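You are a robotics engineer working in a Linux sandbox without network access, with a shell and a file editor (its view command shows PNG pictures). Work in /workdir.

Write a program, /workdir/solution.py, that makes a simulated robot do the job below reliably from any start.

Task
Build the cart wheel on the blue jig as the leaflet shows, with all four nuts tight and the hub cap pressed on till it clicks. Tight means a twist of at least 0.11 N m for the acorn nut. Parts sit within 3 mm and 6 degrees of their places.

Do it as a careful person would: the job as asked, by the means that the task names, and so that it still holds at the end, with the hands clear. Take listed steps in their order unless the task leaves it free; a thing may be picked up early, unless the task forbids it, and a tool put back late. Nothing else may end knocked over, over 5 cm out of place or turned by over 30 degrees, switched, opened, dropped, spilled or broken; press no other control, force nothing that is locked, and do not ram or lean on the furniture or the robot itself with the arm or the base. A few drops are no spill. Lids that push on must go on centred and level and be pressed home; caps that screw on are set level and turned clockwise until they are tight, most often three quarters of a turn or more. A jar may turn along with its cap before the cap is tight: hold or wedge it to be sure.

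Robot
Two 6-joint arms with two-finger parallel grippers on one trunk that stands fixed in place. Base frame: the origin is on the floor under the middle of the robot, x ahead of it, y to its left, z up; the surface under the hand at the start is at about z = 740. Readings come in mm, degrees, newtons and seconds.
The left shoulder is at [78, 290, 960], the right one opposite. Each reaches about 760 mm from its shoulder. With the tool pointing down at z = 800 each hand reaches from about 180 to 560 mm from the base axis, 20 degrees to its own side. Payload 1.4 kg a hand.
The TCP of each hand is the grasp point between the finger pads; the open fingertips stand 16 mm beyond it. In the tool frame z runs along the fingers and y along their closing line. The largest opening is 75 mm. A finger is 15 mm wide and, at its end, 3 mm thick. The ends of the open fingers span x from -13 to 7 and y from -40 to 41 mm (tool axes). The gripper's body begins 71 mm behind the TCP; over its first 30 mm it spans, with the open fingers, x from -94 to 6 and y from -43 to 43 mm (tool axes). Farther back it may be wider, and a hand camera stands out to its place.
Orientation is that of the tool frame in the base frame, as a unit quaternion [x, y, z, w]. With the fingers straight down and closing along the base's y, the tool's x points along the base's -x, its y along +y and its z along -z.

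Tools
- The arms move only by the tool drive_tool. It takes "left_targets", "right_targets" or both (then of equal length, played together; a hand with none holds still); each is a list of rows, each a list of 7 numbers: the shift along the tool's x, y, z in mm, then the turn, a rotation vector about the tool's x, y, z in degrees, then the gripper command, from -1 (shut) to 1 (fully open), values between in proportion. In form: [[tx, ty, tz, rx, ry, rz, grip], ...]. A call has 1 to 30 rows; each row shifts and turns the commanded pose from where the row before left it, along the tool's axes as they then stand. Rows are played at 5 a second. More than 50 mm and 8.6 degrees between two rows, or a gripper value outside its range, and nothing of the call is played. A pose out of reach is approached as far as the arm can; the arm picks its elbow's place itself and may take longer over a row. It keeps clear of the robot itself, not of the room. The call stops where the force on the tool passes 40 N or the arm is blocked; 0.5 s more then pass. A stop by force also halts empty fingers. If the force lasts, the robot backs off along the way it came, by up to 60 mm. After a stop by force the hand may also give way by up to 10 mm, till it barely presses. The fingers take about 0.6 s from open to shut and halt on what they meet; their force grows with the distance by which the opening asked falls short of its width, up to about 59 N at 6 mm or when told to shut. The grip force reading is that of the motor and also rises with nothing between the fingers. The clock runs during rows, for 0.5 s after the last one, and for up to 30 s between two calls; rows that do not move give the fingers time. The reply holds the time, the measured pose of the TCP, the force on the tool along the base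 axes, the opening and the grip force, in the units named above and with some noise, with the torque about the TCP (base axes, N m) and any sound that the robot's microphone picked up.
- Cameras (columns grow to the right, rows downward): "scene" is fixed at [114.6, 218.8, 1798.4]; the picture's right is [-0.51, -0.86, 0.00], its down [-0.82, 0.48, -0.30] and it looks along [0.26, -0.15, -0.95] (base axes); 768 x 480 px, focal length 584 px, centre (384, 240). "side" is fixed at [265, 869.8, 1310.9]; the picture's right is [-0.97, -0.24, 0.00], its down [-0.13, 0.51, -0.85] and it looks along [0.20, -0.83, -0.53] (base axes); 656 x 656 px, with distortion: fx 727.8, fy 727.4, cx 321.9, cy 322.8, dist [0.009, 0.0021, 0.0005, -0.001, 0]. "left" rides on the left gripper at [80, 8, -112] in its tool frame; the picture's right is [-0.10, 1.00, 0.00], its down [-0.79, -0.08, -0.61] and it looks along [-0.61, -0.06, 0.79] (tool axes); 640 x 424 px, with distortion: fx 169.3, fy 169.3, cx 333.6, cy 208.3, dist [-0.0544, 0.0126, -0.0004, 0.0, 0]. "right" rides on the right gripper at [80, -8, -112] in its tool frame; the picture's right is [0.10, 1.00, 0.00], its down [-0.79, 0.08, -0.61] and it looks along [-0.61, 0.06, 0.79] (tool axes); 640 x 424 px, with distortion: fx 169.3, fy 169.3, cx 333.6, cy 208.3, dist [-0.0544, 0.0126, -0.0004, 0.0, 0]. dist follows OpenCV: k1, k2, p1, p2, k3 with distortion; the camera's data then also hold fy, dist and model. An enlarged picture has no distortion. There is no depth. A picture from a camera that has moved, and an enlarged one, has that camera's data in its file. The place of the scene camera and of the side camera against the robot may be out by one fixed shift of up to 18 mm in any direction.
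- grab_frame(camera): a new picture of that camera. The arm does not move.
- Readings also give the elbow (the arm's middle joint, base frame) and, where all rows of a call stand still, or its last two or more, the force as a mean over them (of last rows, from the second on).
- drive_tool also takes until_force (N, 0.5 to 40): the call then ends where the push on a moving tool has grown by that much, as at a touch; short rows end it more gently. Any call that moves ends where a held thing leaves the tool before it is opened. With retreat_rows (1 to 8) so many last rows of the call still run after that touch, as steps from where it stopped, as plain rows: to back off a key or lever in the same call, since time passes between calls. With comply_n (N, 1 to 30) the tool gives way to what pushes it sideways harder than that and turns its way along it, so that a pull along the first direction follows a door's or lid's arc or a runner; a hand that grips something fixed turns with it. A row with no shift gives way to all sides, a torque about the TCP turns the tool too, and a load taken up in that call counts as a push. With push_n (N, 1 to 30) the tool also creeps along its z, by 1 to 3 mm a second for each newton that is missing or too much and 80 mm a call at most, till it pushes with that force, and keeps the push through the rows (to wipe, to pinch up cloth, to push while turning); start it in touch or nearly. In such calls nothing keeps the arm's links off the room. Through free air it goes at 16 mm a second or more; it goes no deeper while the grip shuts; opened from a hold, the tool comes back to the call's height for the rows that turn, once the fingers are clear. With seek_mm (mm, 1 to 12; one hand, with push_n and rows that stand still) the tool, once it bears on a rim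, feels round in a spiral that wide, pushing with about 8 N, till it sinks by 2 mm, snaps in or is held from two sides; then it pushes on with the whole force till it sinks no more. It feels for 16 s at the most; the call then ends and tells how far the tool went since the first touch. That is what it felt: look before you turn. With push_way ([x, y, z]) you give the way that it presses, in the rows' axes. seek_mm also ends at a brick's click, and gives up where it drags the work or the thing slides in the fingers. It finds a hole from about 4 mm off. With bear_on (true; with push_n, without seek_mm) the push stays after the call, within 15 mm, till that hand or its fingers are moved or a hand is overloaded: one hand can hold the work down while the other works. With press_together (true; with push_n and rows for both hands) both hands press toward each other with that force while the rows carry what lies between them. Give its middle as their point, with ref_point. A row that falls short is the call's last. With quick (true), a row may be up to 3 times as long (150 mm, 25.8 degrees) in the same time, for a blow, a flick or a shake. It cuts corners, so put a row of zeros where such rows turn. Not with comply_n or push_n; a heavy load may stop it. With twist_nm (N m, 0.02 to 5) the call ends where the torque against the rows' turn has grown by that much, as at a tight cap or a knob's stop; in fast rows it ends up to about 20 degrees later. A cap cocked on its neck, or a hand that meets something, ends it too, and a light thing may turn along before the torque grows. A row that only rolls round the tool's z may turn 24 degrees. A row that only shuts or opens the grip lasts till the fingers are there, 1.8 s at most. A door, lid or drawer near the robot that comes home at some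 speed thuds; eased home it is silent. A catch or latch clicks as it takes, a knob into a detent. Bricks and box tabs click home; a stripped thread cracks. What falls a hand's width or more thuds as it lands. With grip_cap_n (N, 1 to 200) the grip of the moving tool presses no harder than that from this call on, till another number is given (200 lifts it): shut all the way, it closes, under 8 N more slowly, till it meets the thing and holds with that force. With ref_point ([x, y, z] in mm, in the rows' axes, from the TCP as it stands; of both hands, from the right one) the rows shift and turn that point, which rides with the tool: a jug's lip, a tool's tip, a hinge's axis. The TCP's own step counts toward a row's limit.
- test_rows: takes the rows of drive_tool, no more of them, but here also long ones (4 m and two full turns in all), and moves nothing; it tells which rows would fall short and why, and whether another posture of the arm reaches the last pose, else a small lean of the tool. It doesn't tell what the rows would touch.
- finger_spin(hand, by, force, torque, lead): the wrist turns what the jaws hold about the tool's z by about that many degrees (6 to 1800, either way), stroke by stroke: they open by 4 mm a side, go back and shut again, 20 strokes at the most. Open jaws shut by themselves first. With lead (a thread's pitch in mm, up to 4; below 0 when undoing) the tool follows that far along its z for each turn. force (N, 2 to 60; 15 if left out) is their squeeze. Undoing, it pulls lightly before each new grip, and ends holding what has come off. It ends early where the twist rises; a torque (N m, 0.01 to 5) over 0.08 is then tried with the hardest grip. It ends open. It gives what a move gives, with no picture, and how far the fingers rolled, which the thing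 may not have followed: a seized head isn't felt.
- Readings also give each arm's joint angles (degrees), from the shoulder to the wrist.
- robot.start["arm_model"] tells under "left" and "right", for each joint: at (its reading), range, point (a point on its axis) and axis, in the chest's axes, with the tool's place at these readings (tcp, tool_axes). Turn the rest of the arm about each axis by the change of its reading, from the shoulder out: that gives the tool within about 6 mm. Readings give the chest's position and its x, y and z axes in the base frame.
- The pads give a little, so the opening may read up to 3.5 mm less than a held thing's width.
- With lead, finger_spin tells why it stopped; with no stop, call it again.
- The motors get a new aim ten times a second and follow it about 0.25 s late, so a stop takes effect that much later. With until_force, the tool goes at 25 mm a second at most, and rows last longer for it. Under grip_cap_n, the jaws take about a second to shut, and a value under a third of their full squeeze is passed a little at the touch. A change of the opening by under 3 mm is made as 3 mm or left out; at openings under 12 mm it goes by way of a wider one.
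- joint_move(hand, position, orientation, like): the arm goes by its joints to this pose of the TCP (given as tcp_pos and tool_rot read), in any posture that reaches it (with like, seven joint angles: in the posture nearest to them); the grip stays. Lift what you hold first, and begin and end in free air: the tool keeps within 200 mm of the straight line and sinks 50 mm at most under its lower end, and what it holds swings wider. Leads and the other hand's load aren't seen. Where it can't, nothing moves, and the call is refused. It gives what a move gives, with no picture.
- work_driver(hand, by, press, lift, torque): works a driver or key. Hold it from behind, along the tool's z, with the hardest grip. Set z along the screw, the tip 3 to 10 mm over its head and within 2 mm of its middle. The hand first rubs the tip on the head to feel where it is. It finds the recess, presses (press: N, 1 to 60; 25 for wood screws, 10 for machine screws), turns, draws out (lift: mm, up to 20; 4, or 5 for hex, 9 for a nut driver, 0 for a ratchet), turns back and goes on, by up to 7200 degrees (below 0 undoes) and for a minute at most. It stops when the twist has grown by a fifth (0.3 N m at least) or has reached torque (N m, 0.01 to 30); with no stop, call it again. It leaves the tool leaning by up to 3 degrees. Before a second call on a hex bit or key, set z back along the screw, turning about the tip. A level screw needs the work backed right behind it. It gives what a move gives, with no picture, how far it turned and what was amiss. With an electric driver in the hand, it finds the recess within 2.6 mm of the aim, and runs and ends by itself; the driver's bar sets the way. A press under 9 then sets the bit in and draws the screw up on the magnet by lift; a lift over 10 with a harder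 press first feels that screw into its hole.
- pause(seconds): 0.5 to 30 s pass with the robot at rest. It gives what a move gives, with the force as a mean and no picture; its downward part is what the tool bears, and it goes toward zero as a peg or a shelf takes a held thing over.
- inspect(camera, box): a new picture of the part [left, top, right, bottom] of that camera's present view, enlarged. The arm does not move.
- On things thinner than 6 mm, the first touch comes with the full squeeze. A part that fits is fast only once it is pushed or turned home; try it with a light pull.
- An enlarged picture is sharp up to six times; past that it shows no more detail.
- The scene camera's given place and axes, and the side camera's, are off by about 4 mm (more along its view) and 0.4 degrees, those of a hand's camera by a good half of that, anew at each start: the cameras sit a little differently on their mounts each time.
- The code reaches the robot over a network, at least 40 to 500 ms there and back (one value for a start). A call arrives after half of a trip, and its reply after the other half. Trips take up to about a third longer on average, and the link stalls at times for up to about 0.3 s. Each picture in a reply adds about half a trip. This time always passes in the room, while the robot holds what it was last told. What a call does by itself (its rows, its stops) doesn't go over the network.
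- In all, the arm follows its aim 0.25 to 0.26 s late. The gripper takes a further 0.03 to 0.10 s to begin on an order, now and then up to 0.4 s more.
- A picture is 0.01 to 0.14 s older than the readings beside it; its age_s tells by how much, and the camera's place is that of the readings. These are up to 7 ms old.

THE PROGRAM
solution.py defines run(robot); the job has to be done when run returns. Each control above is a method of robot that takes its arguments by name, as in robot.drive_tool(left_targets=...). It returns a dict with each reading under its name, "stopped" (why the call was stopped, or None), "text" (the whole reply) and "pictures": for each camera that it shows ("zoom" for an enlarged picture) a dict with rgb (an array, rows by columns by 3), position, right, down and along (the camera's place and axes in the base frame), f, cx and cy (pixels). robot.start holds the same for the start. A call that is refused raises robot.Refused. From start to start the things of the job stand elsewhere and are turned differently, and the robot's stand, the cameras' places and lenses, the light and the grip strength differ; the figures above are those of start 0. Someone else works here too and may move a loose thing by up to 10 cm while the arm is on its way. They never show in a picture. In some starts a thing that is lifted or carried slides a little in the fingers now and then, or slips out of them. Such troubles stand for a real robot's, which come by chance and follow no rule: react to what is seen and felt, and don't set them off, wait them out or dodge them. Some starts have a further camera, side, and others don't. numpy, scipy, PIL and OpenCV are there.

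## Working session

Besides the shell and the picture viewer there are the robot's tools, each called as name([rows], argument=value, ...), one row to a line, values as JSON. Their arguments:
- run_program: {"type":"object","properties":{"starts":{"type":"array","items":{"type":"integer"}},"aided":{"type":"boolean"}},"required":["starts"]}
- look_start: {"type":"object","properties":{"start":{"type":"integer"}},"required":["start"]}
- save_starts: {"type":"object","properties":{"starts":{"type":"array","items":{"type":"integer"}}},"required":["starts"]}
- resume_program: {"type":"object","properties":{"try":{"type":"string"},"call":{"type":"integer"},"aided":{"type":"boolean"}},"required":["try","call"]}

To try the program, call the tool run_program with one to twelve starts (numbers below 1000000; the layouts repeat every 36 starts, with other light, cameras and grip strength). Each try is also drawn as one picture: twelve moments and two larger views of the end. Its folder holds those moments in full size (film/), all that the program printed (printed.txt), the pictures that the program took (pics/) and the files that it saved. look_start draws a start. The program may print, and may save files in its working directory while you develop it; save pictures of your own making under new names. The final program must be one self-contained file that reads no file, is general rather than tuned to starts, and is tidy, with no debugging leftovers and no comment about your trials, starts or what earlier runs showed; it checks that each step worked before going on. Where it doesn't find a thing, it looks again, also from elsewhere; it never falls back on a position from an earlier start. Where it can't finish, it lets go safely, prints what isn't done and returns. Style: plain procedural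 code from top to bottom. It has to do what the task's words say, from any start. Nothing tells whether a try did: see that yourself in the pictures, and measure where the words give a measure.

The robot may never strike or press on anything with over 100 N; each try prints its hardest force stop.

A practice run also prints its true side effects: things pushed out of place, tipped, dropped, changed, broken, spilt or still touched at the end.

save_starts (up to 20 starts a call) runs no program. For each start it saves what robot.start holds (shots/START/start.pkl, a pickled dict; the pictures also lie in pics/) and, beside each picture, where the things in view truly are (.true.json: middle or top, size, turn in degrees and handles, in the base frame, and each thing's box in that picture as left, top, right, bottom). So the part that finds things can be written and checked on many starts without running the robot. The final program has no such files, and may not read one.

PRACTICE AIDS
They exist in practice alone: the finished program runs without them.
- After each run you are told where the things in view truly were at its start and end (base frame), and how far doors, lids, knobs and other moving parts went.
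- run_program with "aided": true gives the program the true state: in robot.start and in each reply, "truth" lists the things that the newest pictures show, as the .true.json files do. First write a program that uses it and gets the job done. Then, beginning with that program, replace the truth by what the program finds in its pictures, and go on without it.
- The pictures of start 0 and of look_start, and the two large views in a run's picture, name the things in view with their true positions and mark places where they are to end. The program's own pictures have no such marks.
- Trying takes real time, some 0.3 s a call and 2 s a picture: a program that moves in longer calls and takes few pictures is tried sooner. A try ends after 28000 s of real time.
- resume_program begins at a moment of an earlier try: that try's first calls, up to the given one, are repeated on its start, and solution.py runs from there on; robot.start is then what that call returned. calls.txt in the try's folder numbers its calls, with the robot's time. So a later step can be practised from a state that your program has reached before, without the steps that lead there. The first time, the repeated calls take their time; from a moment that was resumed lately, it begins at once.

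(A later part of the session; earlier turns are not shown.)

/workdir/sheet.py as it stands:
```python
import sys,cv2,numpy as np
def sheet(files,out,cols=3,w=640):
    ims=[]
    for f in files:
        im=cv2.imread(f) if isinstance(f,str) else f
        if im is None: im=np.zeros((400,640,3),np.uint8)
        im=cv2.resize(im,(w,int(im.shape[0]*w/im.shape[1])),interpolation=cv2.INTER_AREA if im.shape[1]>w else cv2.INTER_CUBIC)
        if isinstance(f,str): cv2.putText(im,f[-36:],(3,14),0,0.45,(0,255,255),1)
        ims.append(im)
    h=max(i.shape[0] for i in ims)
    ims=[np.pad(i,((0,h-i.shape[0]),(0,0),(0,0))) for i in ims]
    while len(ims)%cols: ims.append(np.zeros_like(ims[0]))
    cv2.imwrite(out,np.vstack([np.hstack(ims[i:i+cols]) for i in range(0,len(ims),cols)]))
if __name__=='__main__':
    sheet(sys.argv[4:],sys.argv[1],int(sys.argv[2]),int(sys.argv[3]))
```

View /workdir/v/a.png

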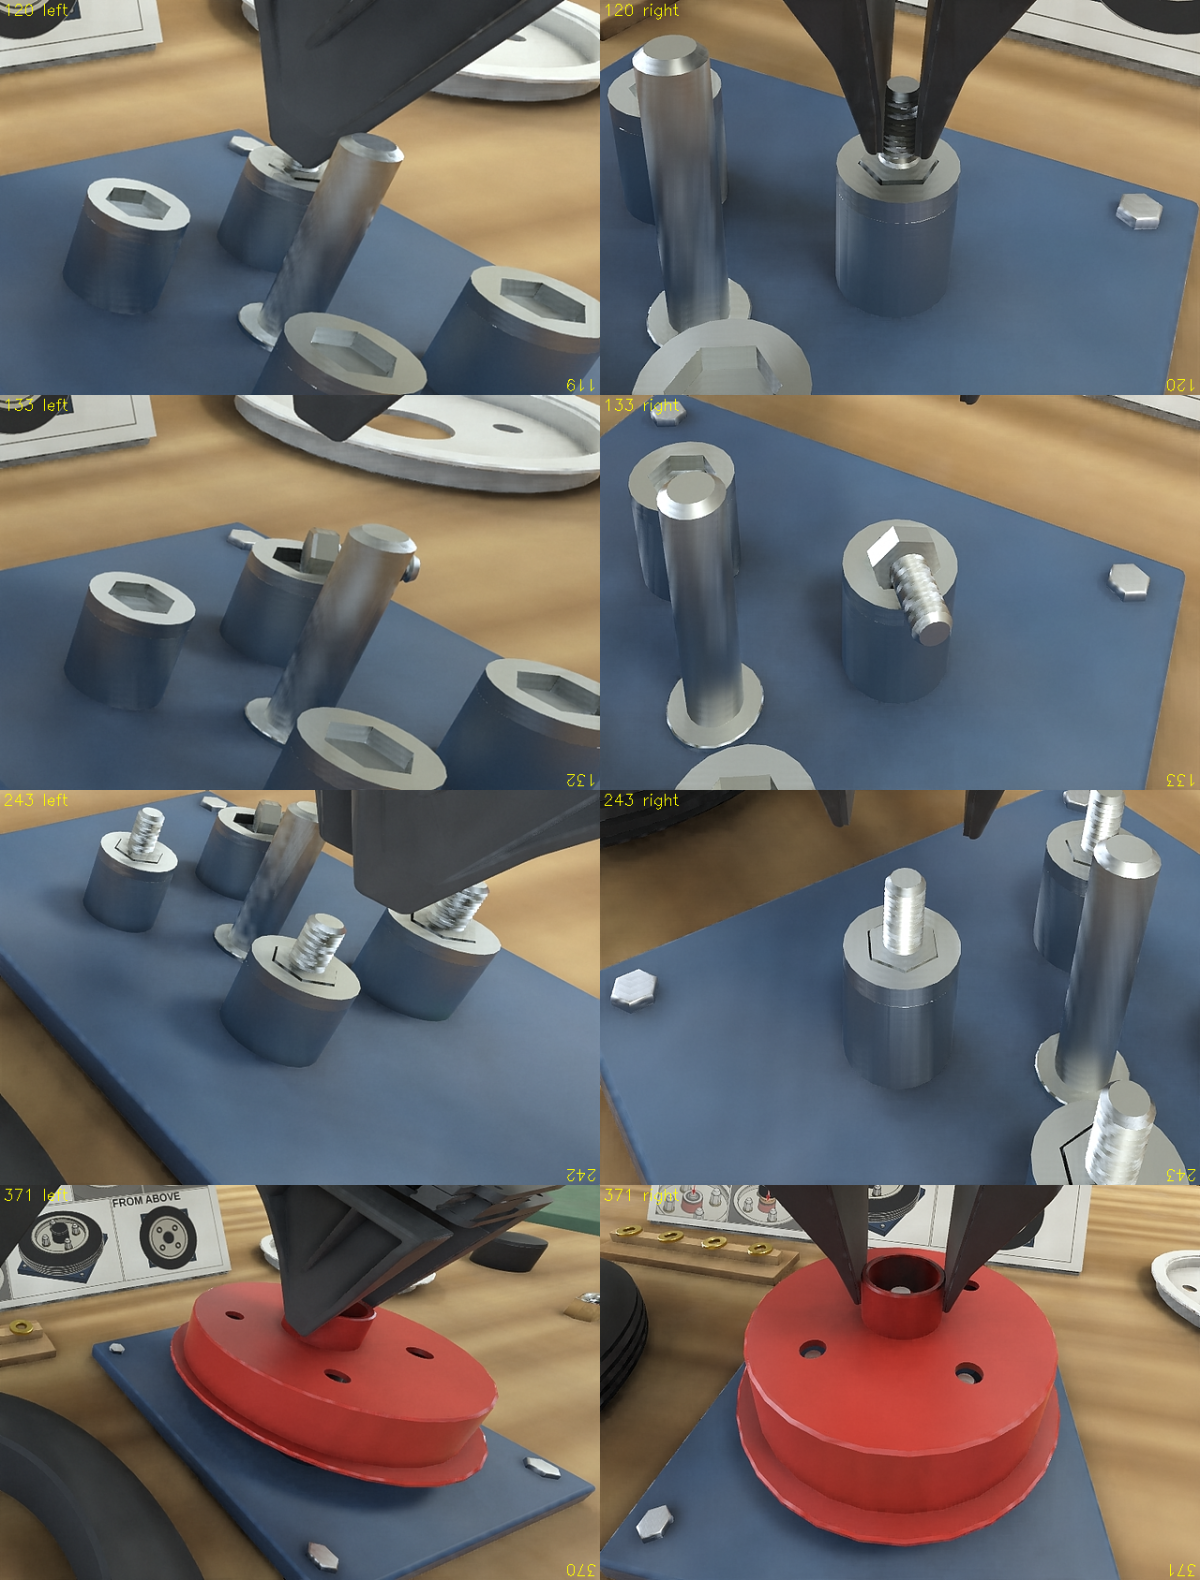

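```bash
cd /workdir; ls runs/046_start0 | head -30; sed -n 116,126p runs/046_start0/calls.txt | cut -c1-900
```

```text
calls.txt
film
film.png
log.txt
pics
printed.txt
solution.py
state_0.pkl
state_1.pkl
state_2.pkl
state_3.pkl
state_4.pkl
state_5.pkl
state_6.pkl
state_cal.pkl
state_s.pkl
state_trouble.pkl
views.pkl
116 148.8 s inspect
117 149.0 s inspect
118 152.5 s drive_tool
119 152.6 s inspect
120 152.7 s inspect
121 154.7 s drive_tool
122 156.7 s drive_tool
123 156.7 s inspect
124 156.9 s inspect
125 158.7 s drive_tool
126 158.8 s inspect
```

```bash
cd /workdir; grep -h "RESTS" runs/04[1-6]_start*/log.txt | sed 's/  */ /g; s/\[ /[/g' | awk '{m=$NF; k=$3; if (m<0.5) print}' | head -60; echo; grep -h "RESTS" runs/04[1-6]_start*/log.txt | awk '{print $3}' | sort | uniq -c
```

```text
[1611|2271s] RESTS seal [-15.38 -8.36 0.63 13.87 -19.36 -2.26] 0.28
[601|802s] RESTS washer [-0.85 -0.1 -2.53 0.06 0.01 0.01] 0.40
[584|925s] RESTS white rim half [-0.09 -0.56 -2.94 -0.53 -0.1 0.17] 0.40
[331|528s] RESTS lower bearing [-0.02 -0.79 1.13 0.42 0.14 0.17] 0.46
[133|163s] RESTS bolt [0.28 -0.01 -0.13 -0.25 0.77 0.19] 0.08

    144 bolt
     17 cap
     36 lower
     74 nut
     37 red
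     18 seal
     36 spacer
     35 tyre
     35 upper
    110 washer
     35 white
```

```bash
cd /workdir; ls runs/046_start0/pics | wc -l; ls runs/046_start0/pics | sed -n 1,12p;  ls runs/046_start0/pics | grep -E "^(11[89]|12[0-4])_"; cat dev/off.py; cat /tmp/a.py /tmp/ed.py
```

```text
528
000_left.json
000_left.png
000_right.json
000_right.png
000_scene.json
000_scene.png
000_side.json
000_side.png
004_zoom.json
004_zoom.png
007_zoom.json
007_zoom.png
121_zoom.json
121_zoom.png
122_zoom.json
122_zoom.png
124_zoom.json
124_zoom.png
# offline helpers
import sys,glob,pickle,copy,time,os
os.chdir('/workdir');sys.path.insert(0,'/workdir')
for _f in sorted(glob.glob('src/p[0-9]*.py')): exec(compile(open(_f).read(),_f,'exec'))
for _f in glob.glob('v/[ab].png'): os.remove(_f)
np.set_printoptions(precision=2,suppress=True,linewidth=200)
from sheet import sheet
def dbg(*a): print(*[f'{x:.2f}' if isinstance(x,(float,np.floating)) else x for x in a])
def keep(*a,**k): pass
import functools
@functools.lru_cache(None)
def records(run,tag=None):
    run=run if run.startswith('runs') else 'runs/'+run;out=[]
    with open(run+'/views.pkl','rb') as f:
        while True:
            try: r=pickle.load(f)
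            except (EOFError,pickle.UnpicklingError): break
            r['run']=run
            if tag in (None,r['tag']): out.append(r)
    return out
def revive(r,pre=False):
    for h in SIDE: arms.setdefault(h,{})['mount']=r['mounts'][h]
    nv=len(r['views']);V,T=(r['pre'][:nv],r['pre'][nv:]) if pre else (r['views'],r['things'])
    fs=sorted(glob.glob(r['run']+'/pics/*_zoom.png'),key=lambda f:int(f.split('/')[-1].split('_')[0]))
    if len(fs)>max(v['n'] for x in records(r['run']) for v in x['views']) and not os.path.exists(r['run']+'/state_cal.pkl'): fs=fs[1:]
    V=[dict({'mount':r['mounts'][v['hand']],**copy.deepcopy(v)},rgb=cv2.imread(fs[v['n']-1])[...,::-1].copy(),slopes={}) for v in V]
    T=[dict(copy.deepcopy(t),shape=(BUILT_SHAPES if t['kind'] in BUILT_SHAPES and 'seat' in t and abs(t['pose'][2,3]-t['seat'][2,3])<.3 else SHAPES)[t['kind']] if t['kind'] in SHAPES else finger_shape(V[0]['width'])) for t in T]
    return V,T
def draw(v,things=(),views=None,screens=(),k=1,crop=None,gamma=1,text=''):
    im=(255*(v['rgb'][...,::-1]/255.)**gamma).astype('u1');im=cv2.resize(im,None,fx=k,fy=k,interpolation=cv2.INTER_CUBIC);views=views or [v];box=None
    for t in things:
        sc=[*things,*screens]+([fingers_of(u) for u in views] if t['kind']!='fingers' else [])
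        p,s,n=visible_edges(v,t,views,sc)
        if not len(p): continue
        d,w=nearest_edges(v,s,n,2)
        for u,g in zip(s,(abs(d)<1.3)&(w>.5)): cv2.circle(im,tuple(int(x) for x in (u+.5)*k*8-4),8,(0,255,0) if g else (255,0,255),-1,cv2.LINE_AA,3)
        if t is crop: box=s
    if box is not None:
        lo,hi=box.min(0)*k,box.max(0)*k;m=(lo+hi)/2;r=int((hi-lo).max()*.7+10);im=cv2.getRectSubPix(im,(2*r,2*r),(float(m[0]),float(m[1])))
        im=cv2.resize(im,(400,400),interpolation=cv2.INTER_AREA if r>200 else cv2.INTER_CUBIC)
    cv2.putText(im,f"{v['call']} {text}",(3,16),0,.55,(0,255,255),1);return im
exec(open('dev/off.py').read())
def load(p):
    w,a,c=pickle.load(open(f'runs/{p}.pkl','rb'));world.update(w);arms.update(a)
    for t in [world['jig'],*world['loose'],*world['built']]: t['shape']=SHAPES[t['kind']]
if __name__=='__main__':
  load('039_start12/state_4')
  t=[t for t in world['loose'] if t['kind']=='lower bearing'][0]
  print(t['pose'][:3,3])
  for yaw,tilt in((30,24),(30,12),(20,12),(20,36),(0,24)):
    g=grasp_at('lower bearing',t['pose'],yaw,tilt,0);print(yaw,tilt,joints_for('left',g),merit('left',g,42,[x for x in everything() if x is not t]))
def sub(f,a,b):
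    s=open(f).read(); assert s.count(a)==1,(f,a,s.count(a)); open(f,'w').write(s.replace(a,b))
def between(f,a,b,new):
    s=open(f).read(); i=s.index(a); j=s.index(b,i) if b else len(s); open(f,'w').write(s[:i]+new+s[j:])
```

```bash
cd /workdir; W=200 ./lg 046_start16 | awk '/STEP 13/{p=1} p' | grep -v "^.*sight" | head -120
```

```text
[827|929s] STEP 13 ('washer', (-28.28, 28.28))
[827|929s] grasp washer ((-30.572353006274284), 'left', (-25), 54, 0)
[829|935s] find_again failed 0.28
[832|939s] identify [724.6 71.1 742.] [('seal', 0.22, 74), ('spacer', 0.16, 58), ('washer', 0.83, 29)]
[832|939s] grasp washer ((-33.858665443781085), 'left', (-25), 54, 0)
[834|944s] find_again failed 0.31
[837|948s] identify [725.26 71.09 742.] [('seal', 0.25, 74), ('spacer', 0.23, 59), ('washer', 0.77, 29)]
[837|948s] grasp washer ((-35.42524583401721), 'left', (-25), 54, 0)
[839|953s] find_again failed 0.21
[842|957s] identify [725.01 70.65 742.] [('seal', 0.22, 74), ('spacer', 0.26, 58), ('washer', 0.79, 29)]
[842|957s] grasp washer ((-33.61390294153184), 'left', (-25), 54, 0)
[844|962s] find_again failed 0.30
[847|966s] identify [726.02 71.44 742.] [('seal', 0.28, 74), ('spacer', 0.2, 58), ('washer', 0.79, 29)]
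[847|966s] grasp washer ((-33.56993187478162), 'left', (-25), 54, 0)
[849|970s] find_again failed 0.24
[852|975s] identify [723.23 70.88 742.] [('seal', 0.24, 74), ('spacer', 0.25, 58), ('washer', 0.8, 29)]
[852|975s] grasp washer ((-30.649508009605256), 'left', (-25), 54, 0)
[854|979s] find_again failed 0.31
[857|984s] identify [725.01 69.76 742.] [('seal', 0.28, 74), ('spacer', 0.27, 58), ('washer', 0.72, 29)]
[857|984s] grasp washer ((-33.67197348128532), 'left', (-25), 54, 0)
[859|988s] find_again failed 0.24
[862|992s] identify [720.31 71.82 742.] [('seal', 0.26, 74), ('spacer', 0.27, 58), ('washer', 0.8, 29)]
[862|992s] grasp washer ((-35.55525379004448), 'left', (-25), 54, 0)
[864|997s] find_again failed 0.29
[867|1001s] identify [724.92 70.33 742.] [('seal', 0.24, 74), ('spacer', 0.24, 58), ('washer', 0.8, 29)]
[867|1001s] TROUBLE the washer does not get onto its seat
[867|1001s] CHECKPOINT trouble real 1492 cpu 102
the washer does not go into its place
TROUBLE 13 Trouble('the washer does not get onto its seat')
```

```bash
cd /workdir; W=220 ./lg 046_start16 | awk '/CHECKPOINT s/{p=1} /STEP 0/{p=0} p' | head -90
```

```text
[102|138s] CHECKPOINT s real 212 cpu 22
[102|138s] grasp washer ((-9.61237282328932), 'left', (-53.20944824773571), 54, 0)
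[102|138s] grasp washer ((-9.342981186636507), 'left', (-53.20944824773571), 54, 0)
[102|138s] grasp washer ((-9.149747695706466), 'left', (-53.20944824773571), 54, 0)
[102|138s] grasp washer ((-9.149747695706466), 'left', (-53.20944824773571), 54, 0)
[102|138s] grasp washer ((-9.500207845933158), 'left', (-53.20944824773571), 54, 0)
[102|138s] grasp washer ((-9.500207845933158), 'left', (-53.20944824773571), 54, 0)
[102|138s] grasp washer ((-10.391411695225218), 'left', (-48.20944824773571), 54, 0)
[102|138s] grasp washer ((-10.391411695225218), 'left', (-48.20944824773571), 54, 0)
[102|138s] washers [array([672., 66., 757.]), array([677., 108., 757.]), array([682., 148., 757.]), array([689., 190., 757.])]
[102|138s] CHECKPOINT 0 real 218 cpu 23
```

```bash
cd /workdir; grep -n "PUT BACK\|STEP 1[0-3]" runs/046_start16/log.txt;  W=200 ./lg 046_start16 | awk '/STEP 10/{p=1} /STEP 13/{p=0} p' | grep -v "line \|sight" | head -150
```

```text
325:[518|620s] STEP 10 ('washer', (28.28, -28.28))
399:[615|714s] PUT BACK the washer does not go into its place
442:[686|798s] STEP 11 ('washer', (28.28, 28.28))
501:[785|884s] STEP 12 ('washer', (-28.28, -28.28))
522:[827|929s] STEP 13 ('washer', (-28.28, 28.28))
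[518|620s] STEP 10 ('washer', (28.28, -28.28))
[518|620s] grasp washer ((-11.212638436233007), 'left', (-53.20944824773571), 54, 0)
[521|629s] find_again washer 0.86 67 [3.24 -2.24 -1.91 0.16 0.15 -0.]
[521|629s] grasp washer ((-11.36269441933782), 'left', (-53.20944824773571), 54, 0)
[523|631s] find_again washer 0.87 64 [0.85 -1.98 -0.38 -0.11 -0.1 -0.]
[528|636s] find_again washer 0.57 65 [1.9 -2.1 0.6 -0.04 -0.3 0.]
[534|642s] at grasp [0.76 -0.09 1.6]
[535|645s] closed 18.20 [0.52 -0.11 1.38] [-0.1 -0.2 0.]
[537|646s] in hand 18.20 0.93 51 [0.13 -0.22 0.54 -0.55 -0.43 -0.02] [0.7 -0.2 -2.6]
[554|664s] UNSURE [('left', 0.0, 0), ('right', 0.8834314942359924, 182)]
[558|666s] UNSURE [('left', 0.0, 0), ('right', 0.899578869342804, 175)]
[561|668s] UNSURE [('left', 0.0, 0), ('right', 0.896649181842804, 167)]
[561|668s] enter [2.23 -2.02 13.81 -0.21 0.99 2.69] [-2.6 2.9 3.6]
[564|670s] UNSURE [('left', 0.0, 0), ('right', 0.9176697134971619, 169)]
[568|673s] UNSURE [('left', 0.0, 0), ('right', 0.932833731174469, 172)]
[571|676s] UNSURE [('left', 0.0, 0), ('right', 0.9259870052337646, 167)]
[571|676s] enter [1.46 -2.21 14.53 -0.7 -0.74 0.] [-1.9 2.1 4.5]
[574|678s] UNSURE [('left', 0.0, 0), ('right', 0.9015506505966187, 184)]
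[578|680s] UNSURE [('left', 0.0, 0), ('right', 0.9516231417655945, 179)]
[581|682s] UNSURE [('left', 0.0, 0), ('right', 0.9324124455451965, 168)]
[581|682s] enter [1.28 -1.72 14.31 0.29 -0.08 -1.95] [-1.8 0.5 4.]
[584|686s] UNSURE [('left', 0.0, 0), ('right', 0.9107876420021057, 164)]
[584|686s] enter [2.48 -2.39 13.09 -0.32 -0.84 -1.84] [-3.4 1.9 7.4]
[587|688s] UNSURE [('left', 0.0, 0), ('right', 0.9367815852165222, 174)]
[590|691s] UNSURE [('left', 0.0, 0), ('right', 0.9141045808792114, 169)]
[590|691s] enter [1.4 -1.06 14.4 -0.19 -0.76 0.18] [-2. 0.7 4.]
[593|695s] UNSURE [('left', 0.0, 0), ('right', 0.8748084306716919, 162)]
[593|695s] enter [2.13 -1.78 13.09 -0.72 -1.3 0.19] [-2.3 2.1 7.]
[596|697s] UNSURE [('left', 0.0, 0), ('right', 0.9338759183883667, 177)]
[599|699s] UNSURE [('left', 0.0, 0), ('right', 0.9128180146217346, 168)]
[599|699s] enter [0.76 -1.05 14.53 -0.36 -0.63 0.15] [-1.8 1.4 5.]
[602|703s] UNSURE [('left', 0.0, 0), ('right', 0.9500613212585449, 161)]
[602|703s] enter [2.14 -2.17 13.55 -1.14 -1.53 0.17] [-3.1 2.2 9.1]
[605|705s] UNSURE [('left', 0.0, 0), ('right', 0.9225625991821289, 175)]
[609|707s] UNSURE [('left', 0.0, 0), ('right', 0.9246637225151062, 173)]
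[612|710s] UNSURE [('left', 0.0, 0), ('right', 0.9321122765541077, 167)]
[612|710s] enter [1.25 -1.99 14.13 0.49 -0.46 -1.6] [-2.1 0.2 4.3]
[615|714s] UNSURE [('left', 0.0, 0), ('right', 0.924408495426178, 163)]
[615|714s] enter [-7.67 -1.19 4.73 2.14 19.88 -0.94] [-2.6 1.4 7.6]
[615|714s] PUT BACK the washer does not go into its place
[617|726s] >> stopped in row 22 (left hand): the arm was blocked (hand on something outside); the commanded pose is now the measured one
[618|728s] >> stopped in row 6 (left hand): the arm was blocked (hand on something outside); the commanded pose is now the measured one
[619|729s] >> left hand out of reach, approached as far as the arm can: row 1 (row 1: joint 4 at its end (1 is at the shoulder); short by 16.0 mm and 2.0 degrees)
[621|732s] >> heard: thud
[624|738s] identify [721.59 71.47 742.] [('seal', 0.24, 77), ('spacer', 0.35, 60), ('washer', 0.74, 32)]
[624|738s] grasp washer ((-10.436986019645785), 'left', (-53.20944824773571), 54, 0)
[626|743s] find_again washer 0.72 66 [12.24 -3.68 -1.75 -0.02 0.05 -0.]
[626|743s] grasp washer ((-12.141437153253527), 'left', (-48.20944824773571), 54, 0)
[629|746s] find_again washer 0.83 66 [0.54 -0.73 0.73 -0.21 0.04 0.]
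[634|750s] find_again washer 0.72 68 [0.48 0.01 0.4 -0.01 -0.12 0.]
[635|751s] at grasp [-0.56 0.57 2.08]
[636|754s] closed 16.70 [-2.16 -0.84 0.69] [2.7 0.7 0.1]
[638|756s] in hand 16.70 0.67 48 [0.91 -1.02 -0.91 -0.26 -0.3 -0.01] [1.8 -0.5 -2.4]
[661|774s] enter [-0.5 0.25 7.85 -0.05 4.69 0.84] [-2.3 0.7 1.6]
[664|777s] lead 1 [1.22 -0.65 6.88 -1.39 2.29 0.77] [-1. 0.8 6.1]
[667|779s] lead 4 [1.47 -0.71 8.31 -0.92 0.69 0.5] [-1.2 1.7 9.2]
[670|782s] lead 7 [1.82 -0.52 8.13 -0.54 -0.04 0.7] [-2.5 2.1 13.]
[673|784s] lead 10 [-1.79 -5.21 11.45 -0.44 -0.9 0.6] [-3.3 0.8 15.8]
[676|787s] lead 13 [-2.61 -6.57 8.53 0.08 -1.21 0.89] [-5.1 2.3 19.7]
[679|790s] lead 16 [-0.99 -4.46 12.12 0.48 -0.94 0.71] [-4.2 0.5 22.8]
[682|793s] UNSURE [('left', 0.215279221534729, 70), ('right', 0.8563053607940674, 198)]
[682|793s] lead 19 [-4.13 -2.85 3.21 1.1 -0.14 0.63] [-4.8 1.4 26.4]
[686|798s] RESTS washer [-0.17 -0.92 0.34 -0.32 0.64 0.64] 0.72
[686|798s] CHECKPOINT 11 real 1182 cpu 80
[686|798s] STEP 11 ('washer', (28.28, 28.28))
[686|798s] grasp washer ((-13.881558387954353), 'left', (-48.20944824773571), 54, 0)
[688|803s] find_again washer 0.85 66 [15.58 -4.56 -2.44 0.06 -0.01 0.]
[688|803s] grasp washer ((-15.397719615097994), 'left', (-48.20944824773571), 54, 0)
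[691|806s] find_again washer 0.80 65 [1.48 -0.42 1.61 -0.13 -0.13 -0.]
[693|807s] find_again washer 0.79 68 [-1.33 0.28 -1.78 -0.23 -0. 0.]
[699|813s] at grasp [0.04 -0.73 1.67]
[700|816s] closed 16.70 [-2.55 -0.85 -0.52] [4.1 -0.4 -0.2]
[702|818s] in hand 16.70 0.69 77 [-0.39 0.49 -1.4 5.76 5.42 0.2] [-2.2 0.5 -2.1]
[715|829s] enter [2.72 0.05 11.27 -0.34 0.24 0.83] [-2.8 0.6 4.7]
[730|838s] enter [-1.58 -2.63 7.83 -6.11 -14. -0.98] [-1.4 -0.7 2.7]
[744|848s] enter [-1.59 0.13 7.81 1.04 2.89 -0.68] [-1.5 0.9 1.8]
[747|852s] enter [-2.58 0.75 3.21 1.3 3.06 -0.69] [-2. 1.5 3.7]
[756|858s] enter [-0.9 1.46 6.46 -0.35 0.19 -0.39] [-1.3 0.8 3.]
[759|862s] enter [-3.5 0.99 9.31 -9.68 -19.52 -0.94] [-1.5 0.7 4.2]
[778|877s] enter [-1.16 0.42 6.4 -0.38 -3.4 -0.98] [-4.8 2.6 0.6]
[781|880s] lead 1 [-0.05 -1.32 0.43 0.8 -0.34 -0.92] [-6.9 3. 0.5]
[785|884s] RESTS washer [-0.14 -1.1 0.35 0.27 0.6 -0.91] 0.89
[785|884s] CHECKPOINT 12 real 1353 cpu 91
[785|884s] STEP 12 ('washer', (-28.28, -28.28))
[785|884s] grasp washer ((-13.704394851813715), 'left', (-48.20944824773571), 48, 0)
[787|889s] find_again washer 0.95 62 [18.66 -9.39 -3.82 -0.32 -0.23 -0.]
[787|889s] grasp washer ((-19.359632796072702), 'left', (-48.20944824773571), 54, 0)
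[792|895s] find_again washer 0.85 68 [-1.81 2.33 2.25 -0.06 -0.12 0.]
[797|899s] find_again washer 0.64 65 [-0.25 -0.76 2.2 -0.25 -0.4 0.]
[803|905s] at grasp [0.62 -1.09 2.37]
[804|908s] closed 18.20 [0.28 -1.38 1.8] [-2.9 0.5 -0.4]
[806|910s] in hand 18.20 0.75 75 [-0.4 0.39 -2.37 -0.23 -0.14 0.] [3.9 -0.2 -2.2]
[820|922s] enter [-0.64 0.77 7.19 2.14 1.39 0.95] [-1.8 0.8 1.1]
[823|925s] lead 1 [-1.14 1.55 1.98 1.41 0.99 0.64] [-0.6 0.8 5.8]
[827|929s] RESTS washer [-0.69 0.2 -0.04 -0.29 0.17 0.63] 0.88
[827|929s] CHECKPOINT 13 real 1429 cpu 94
```

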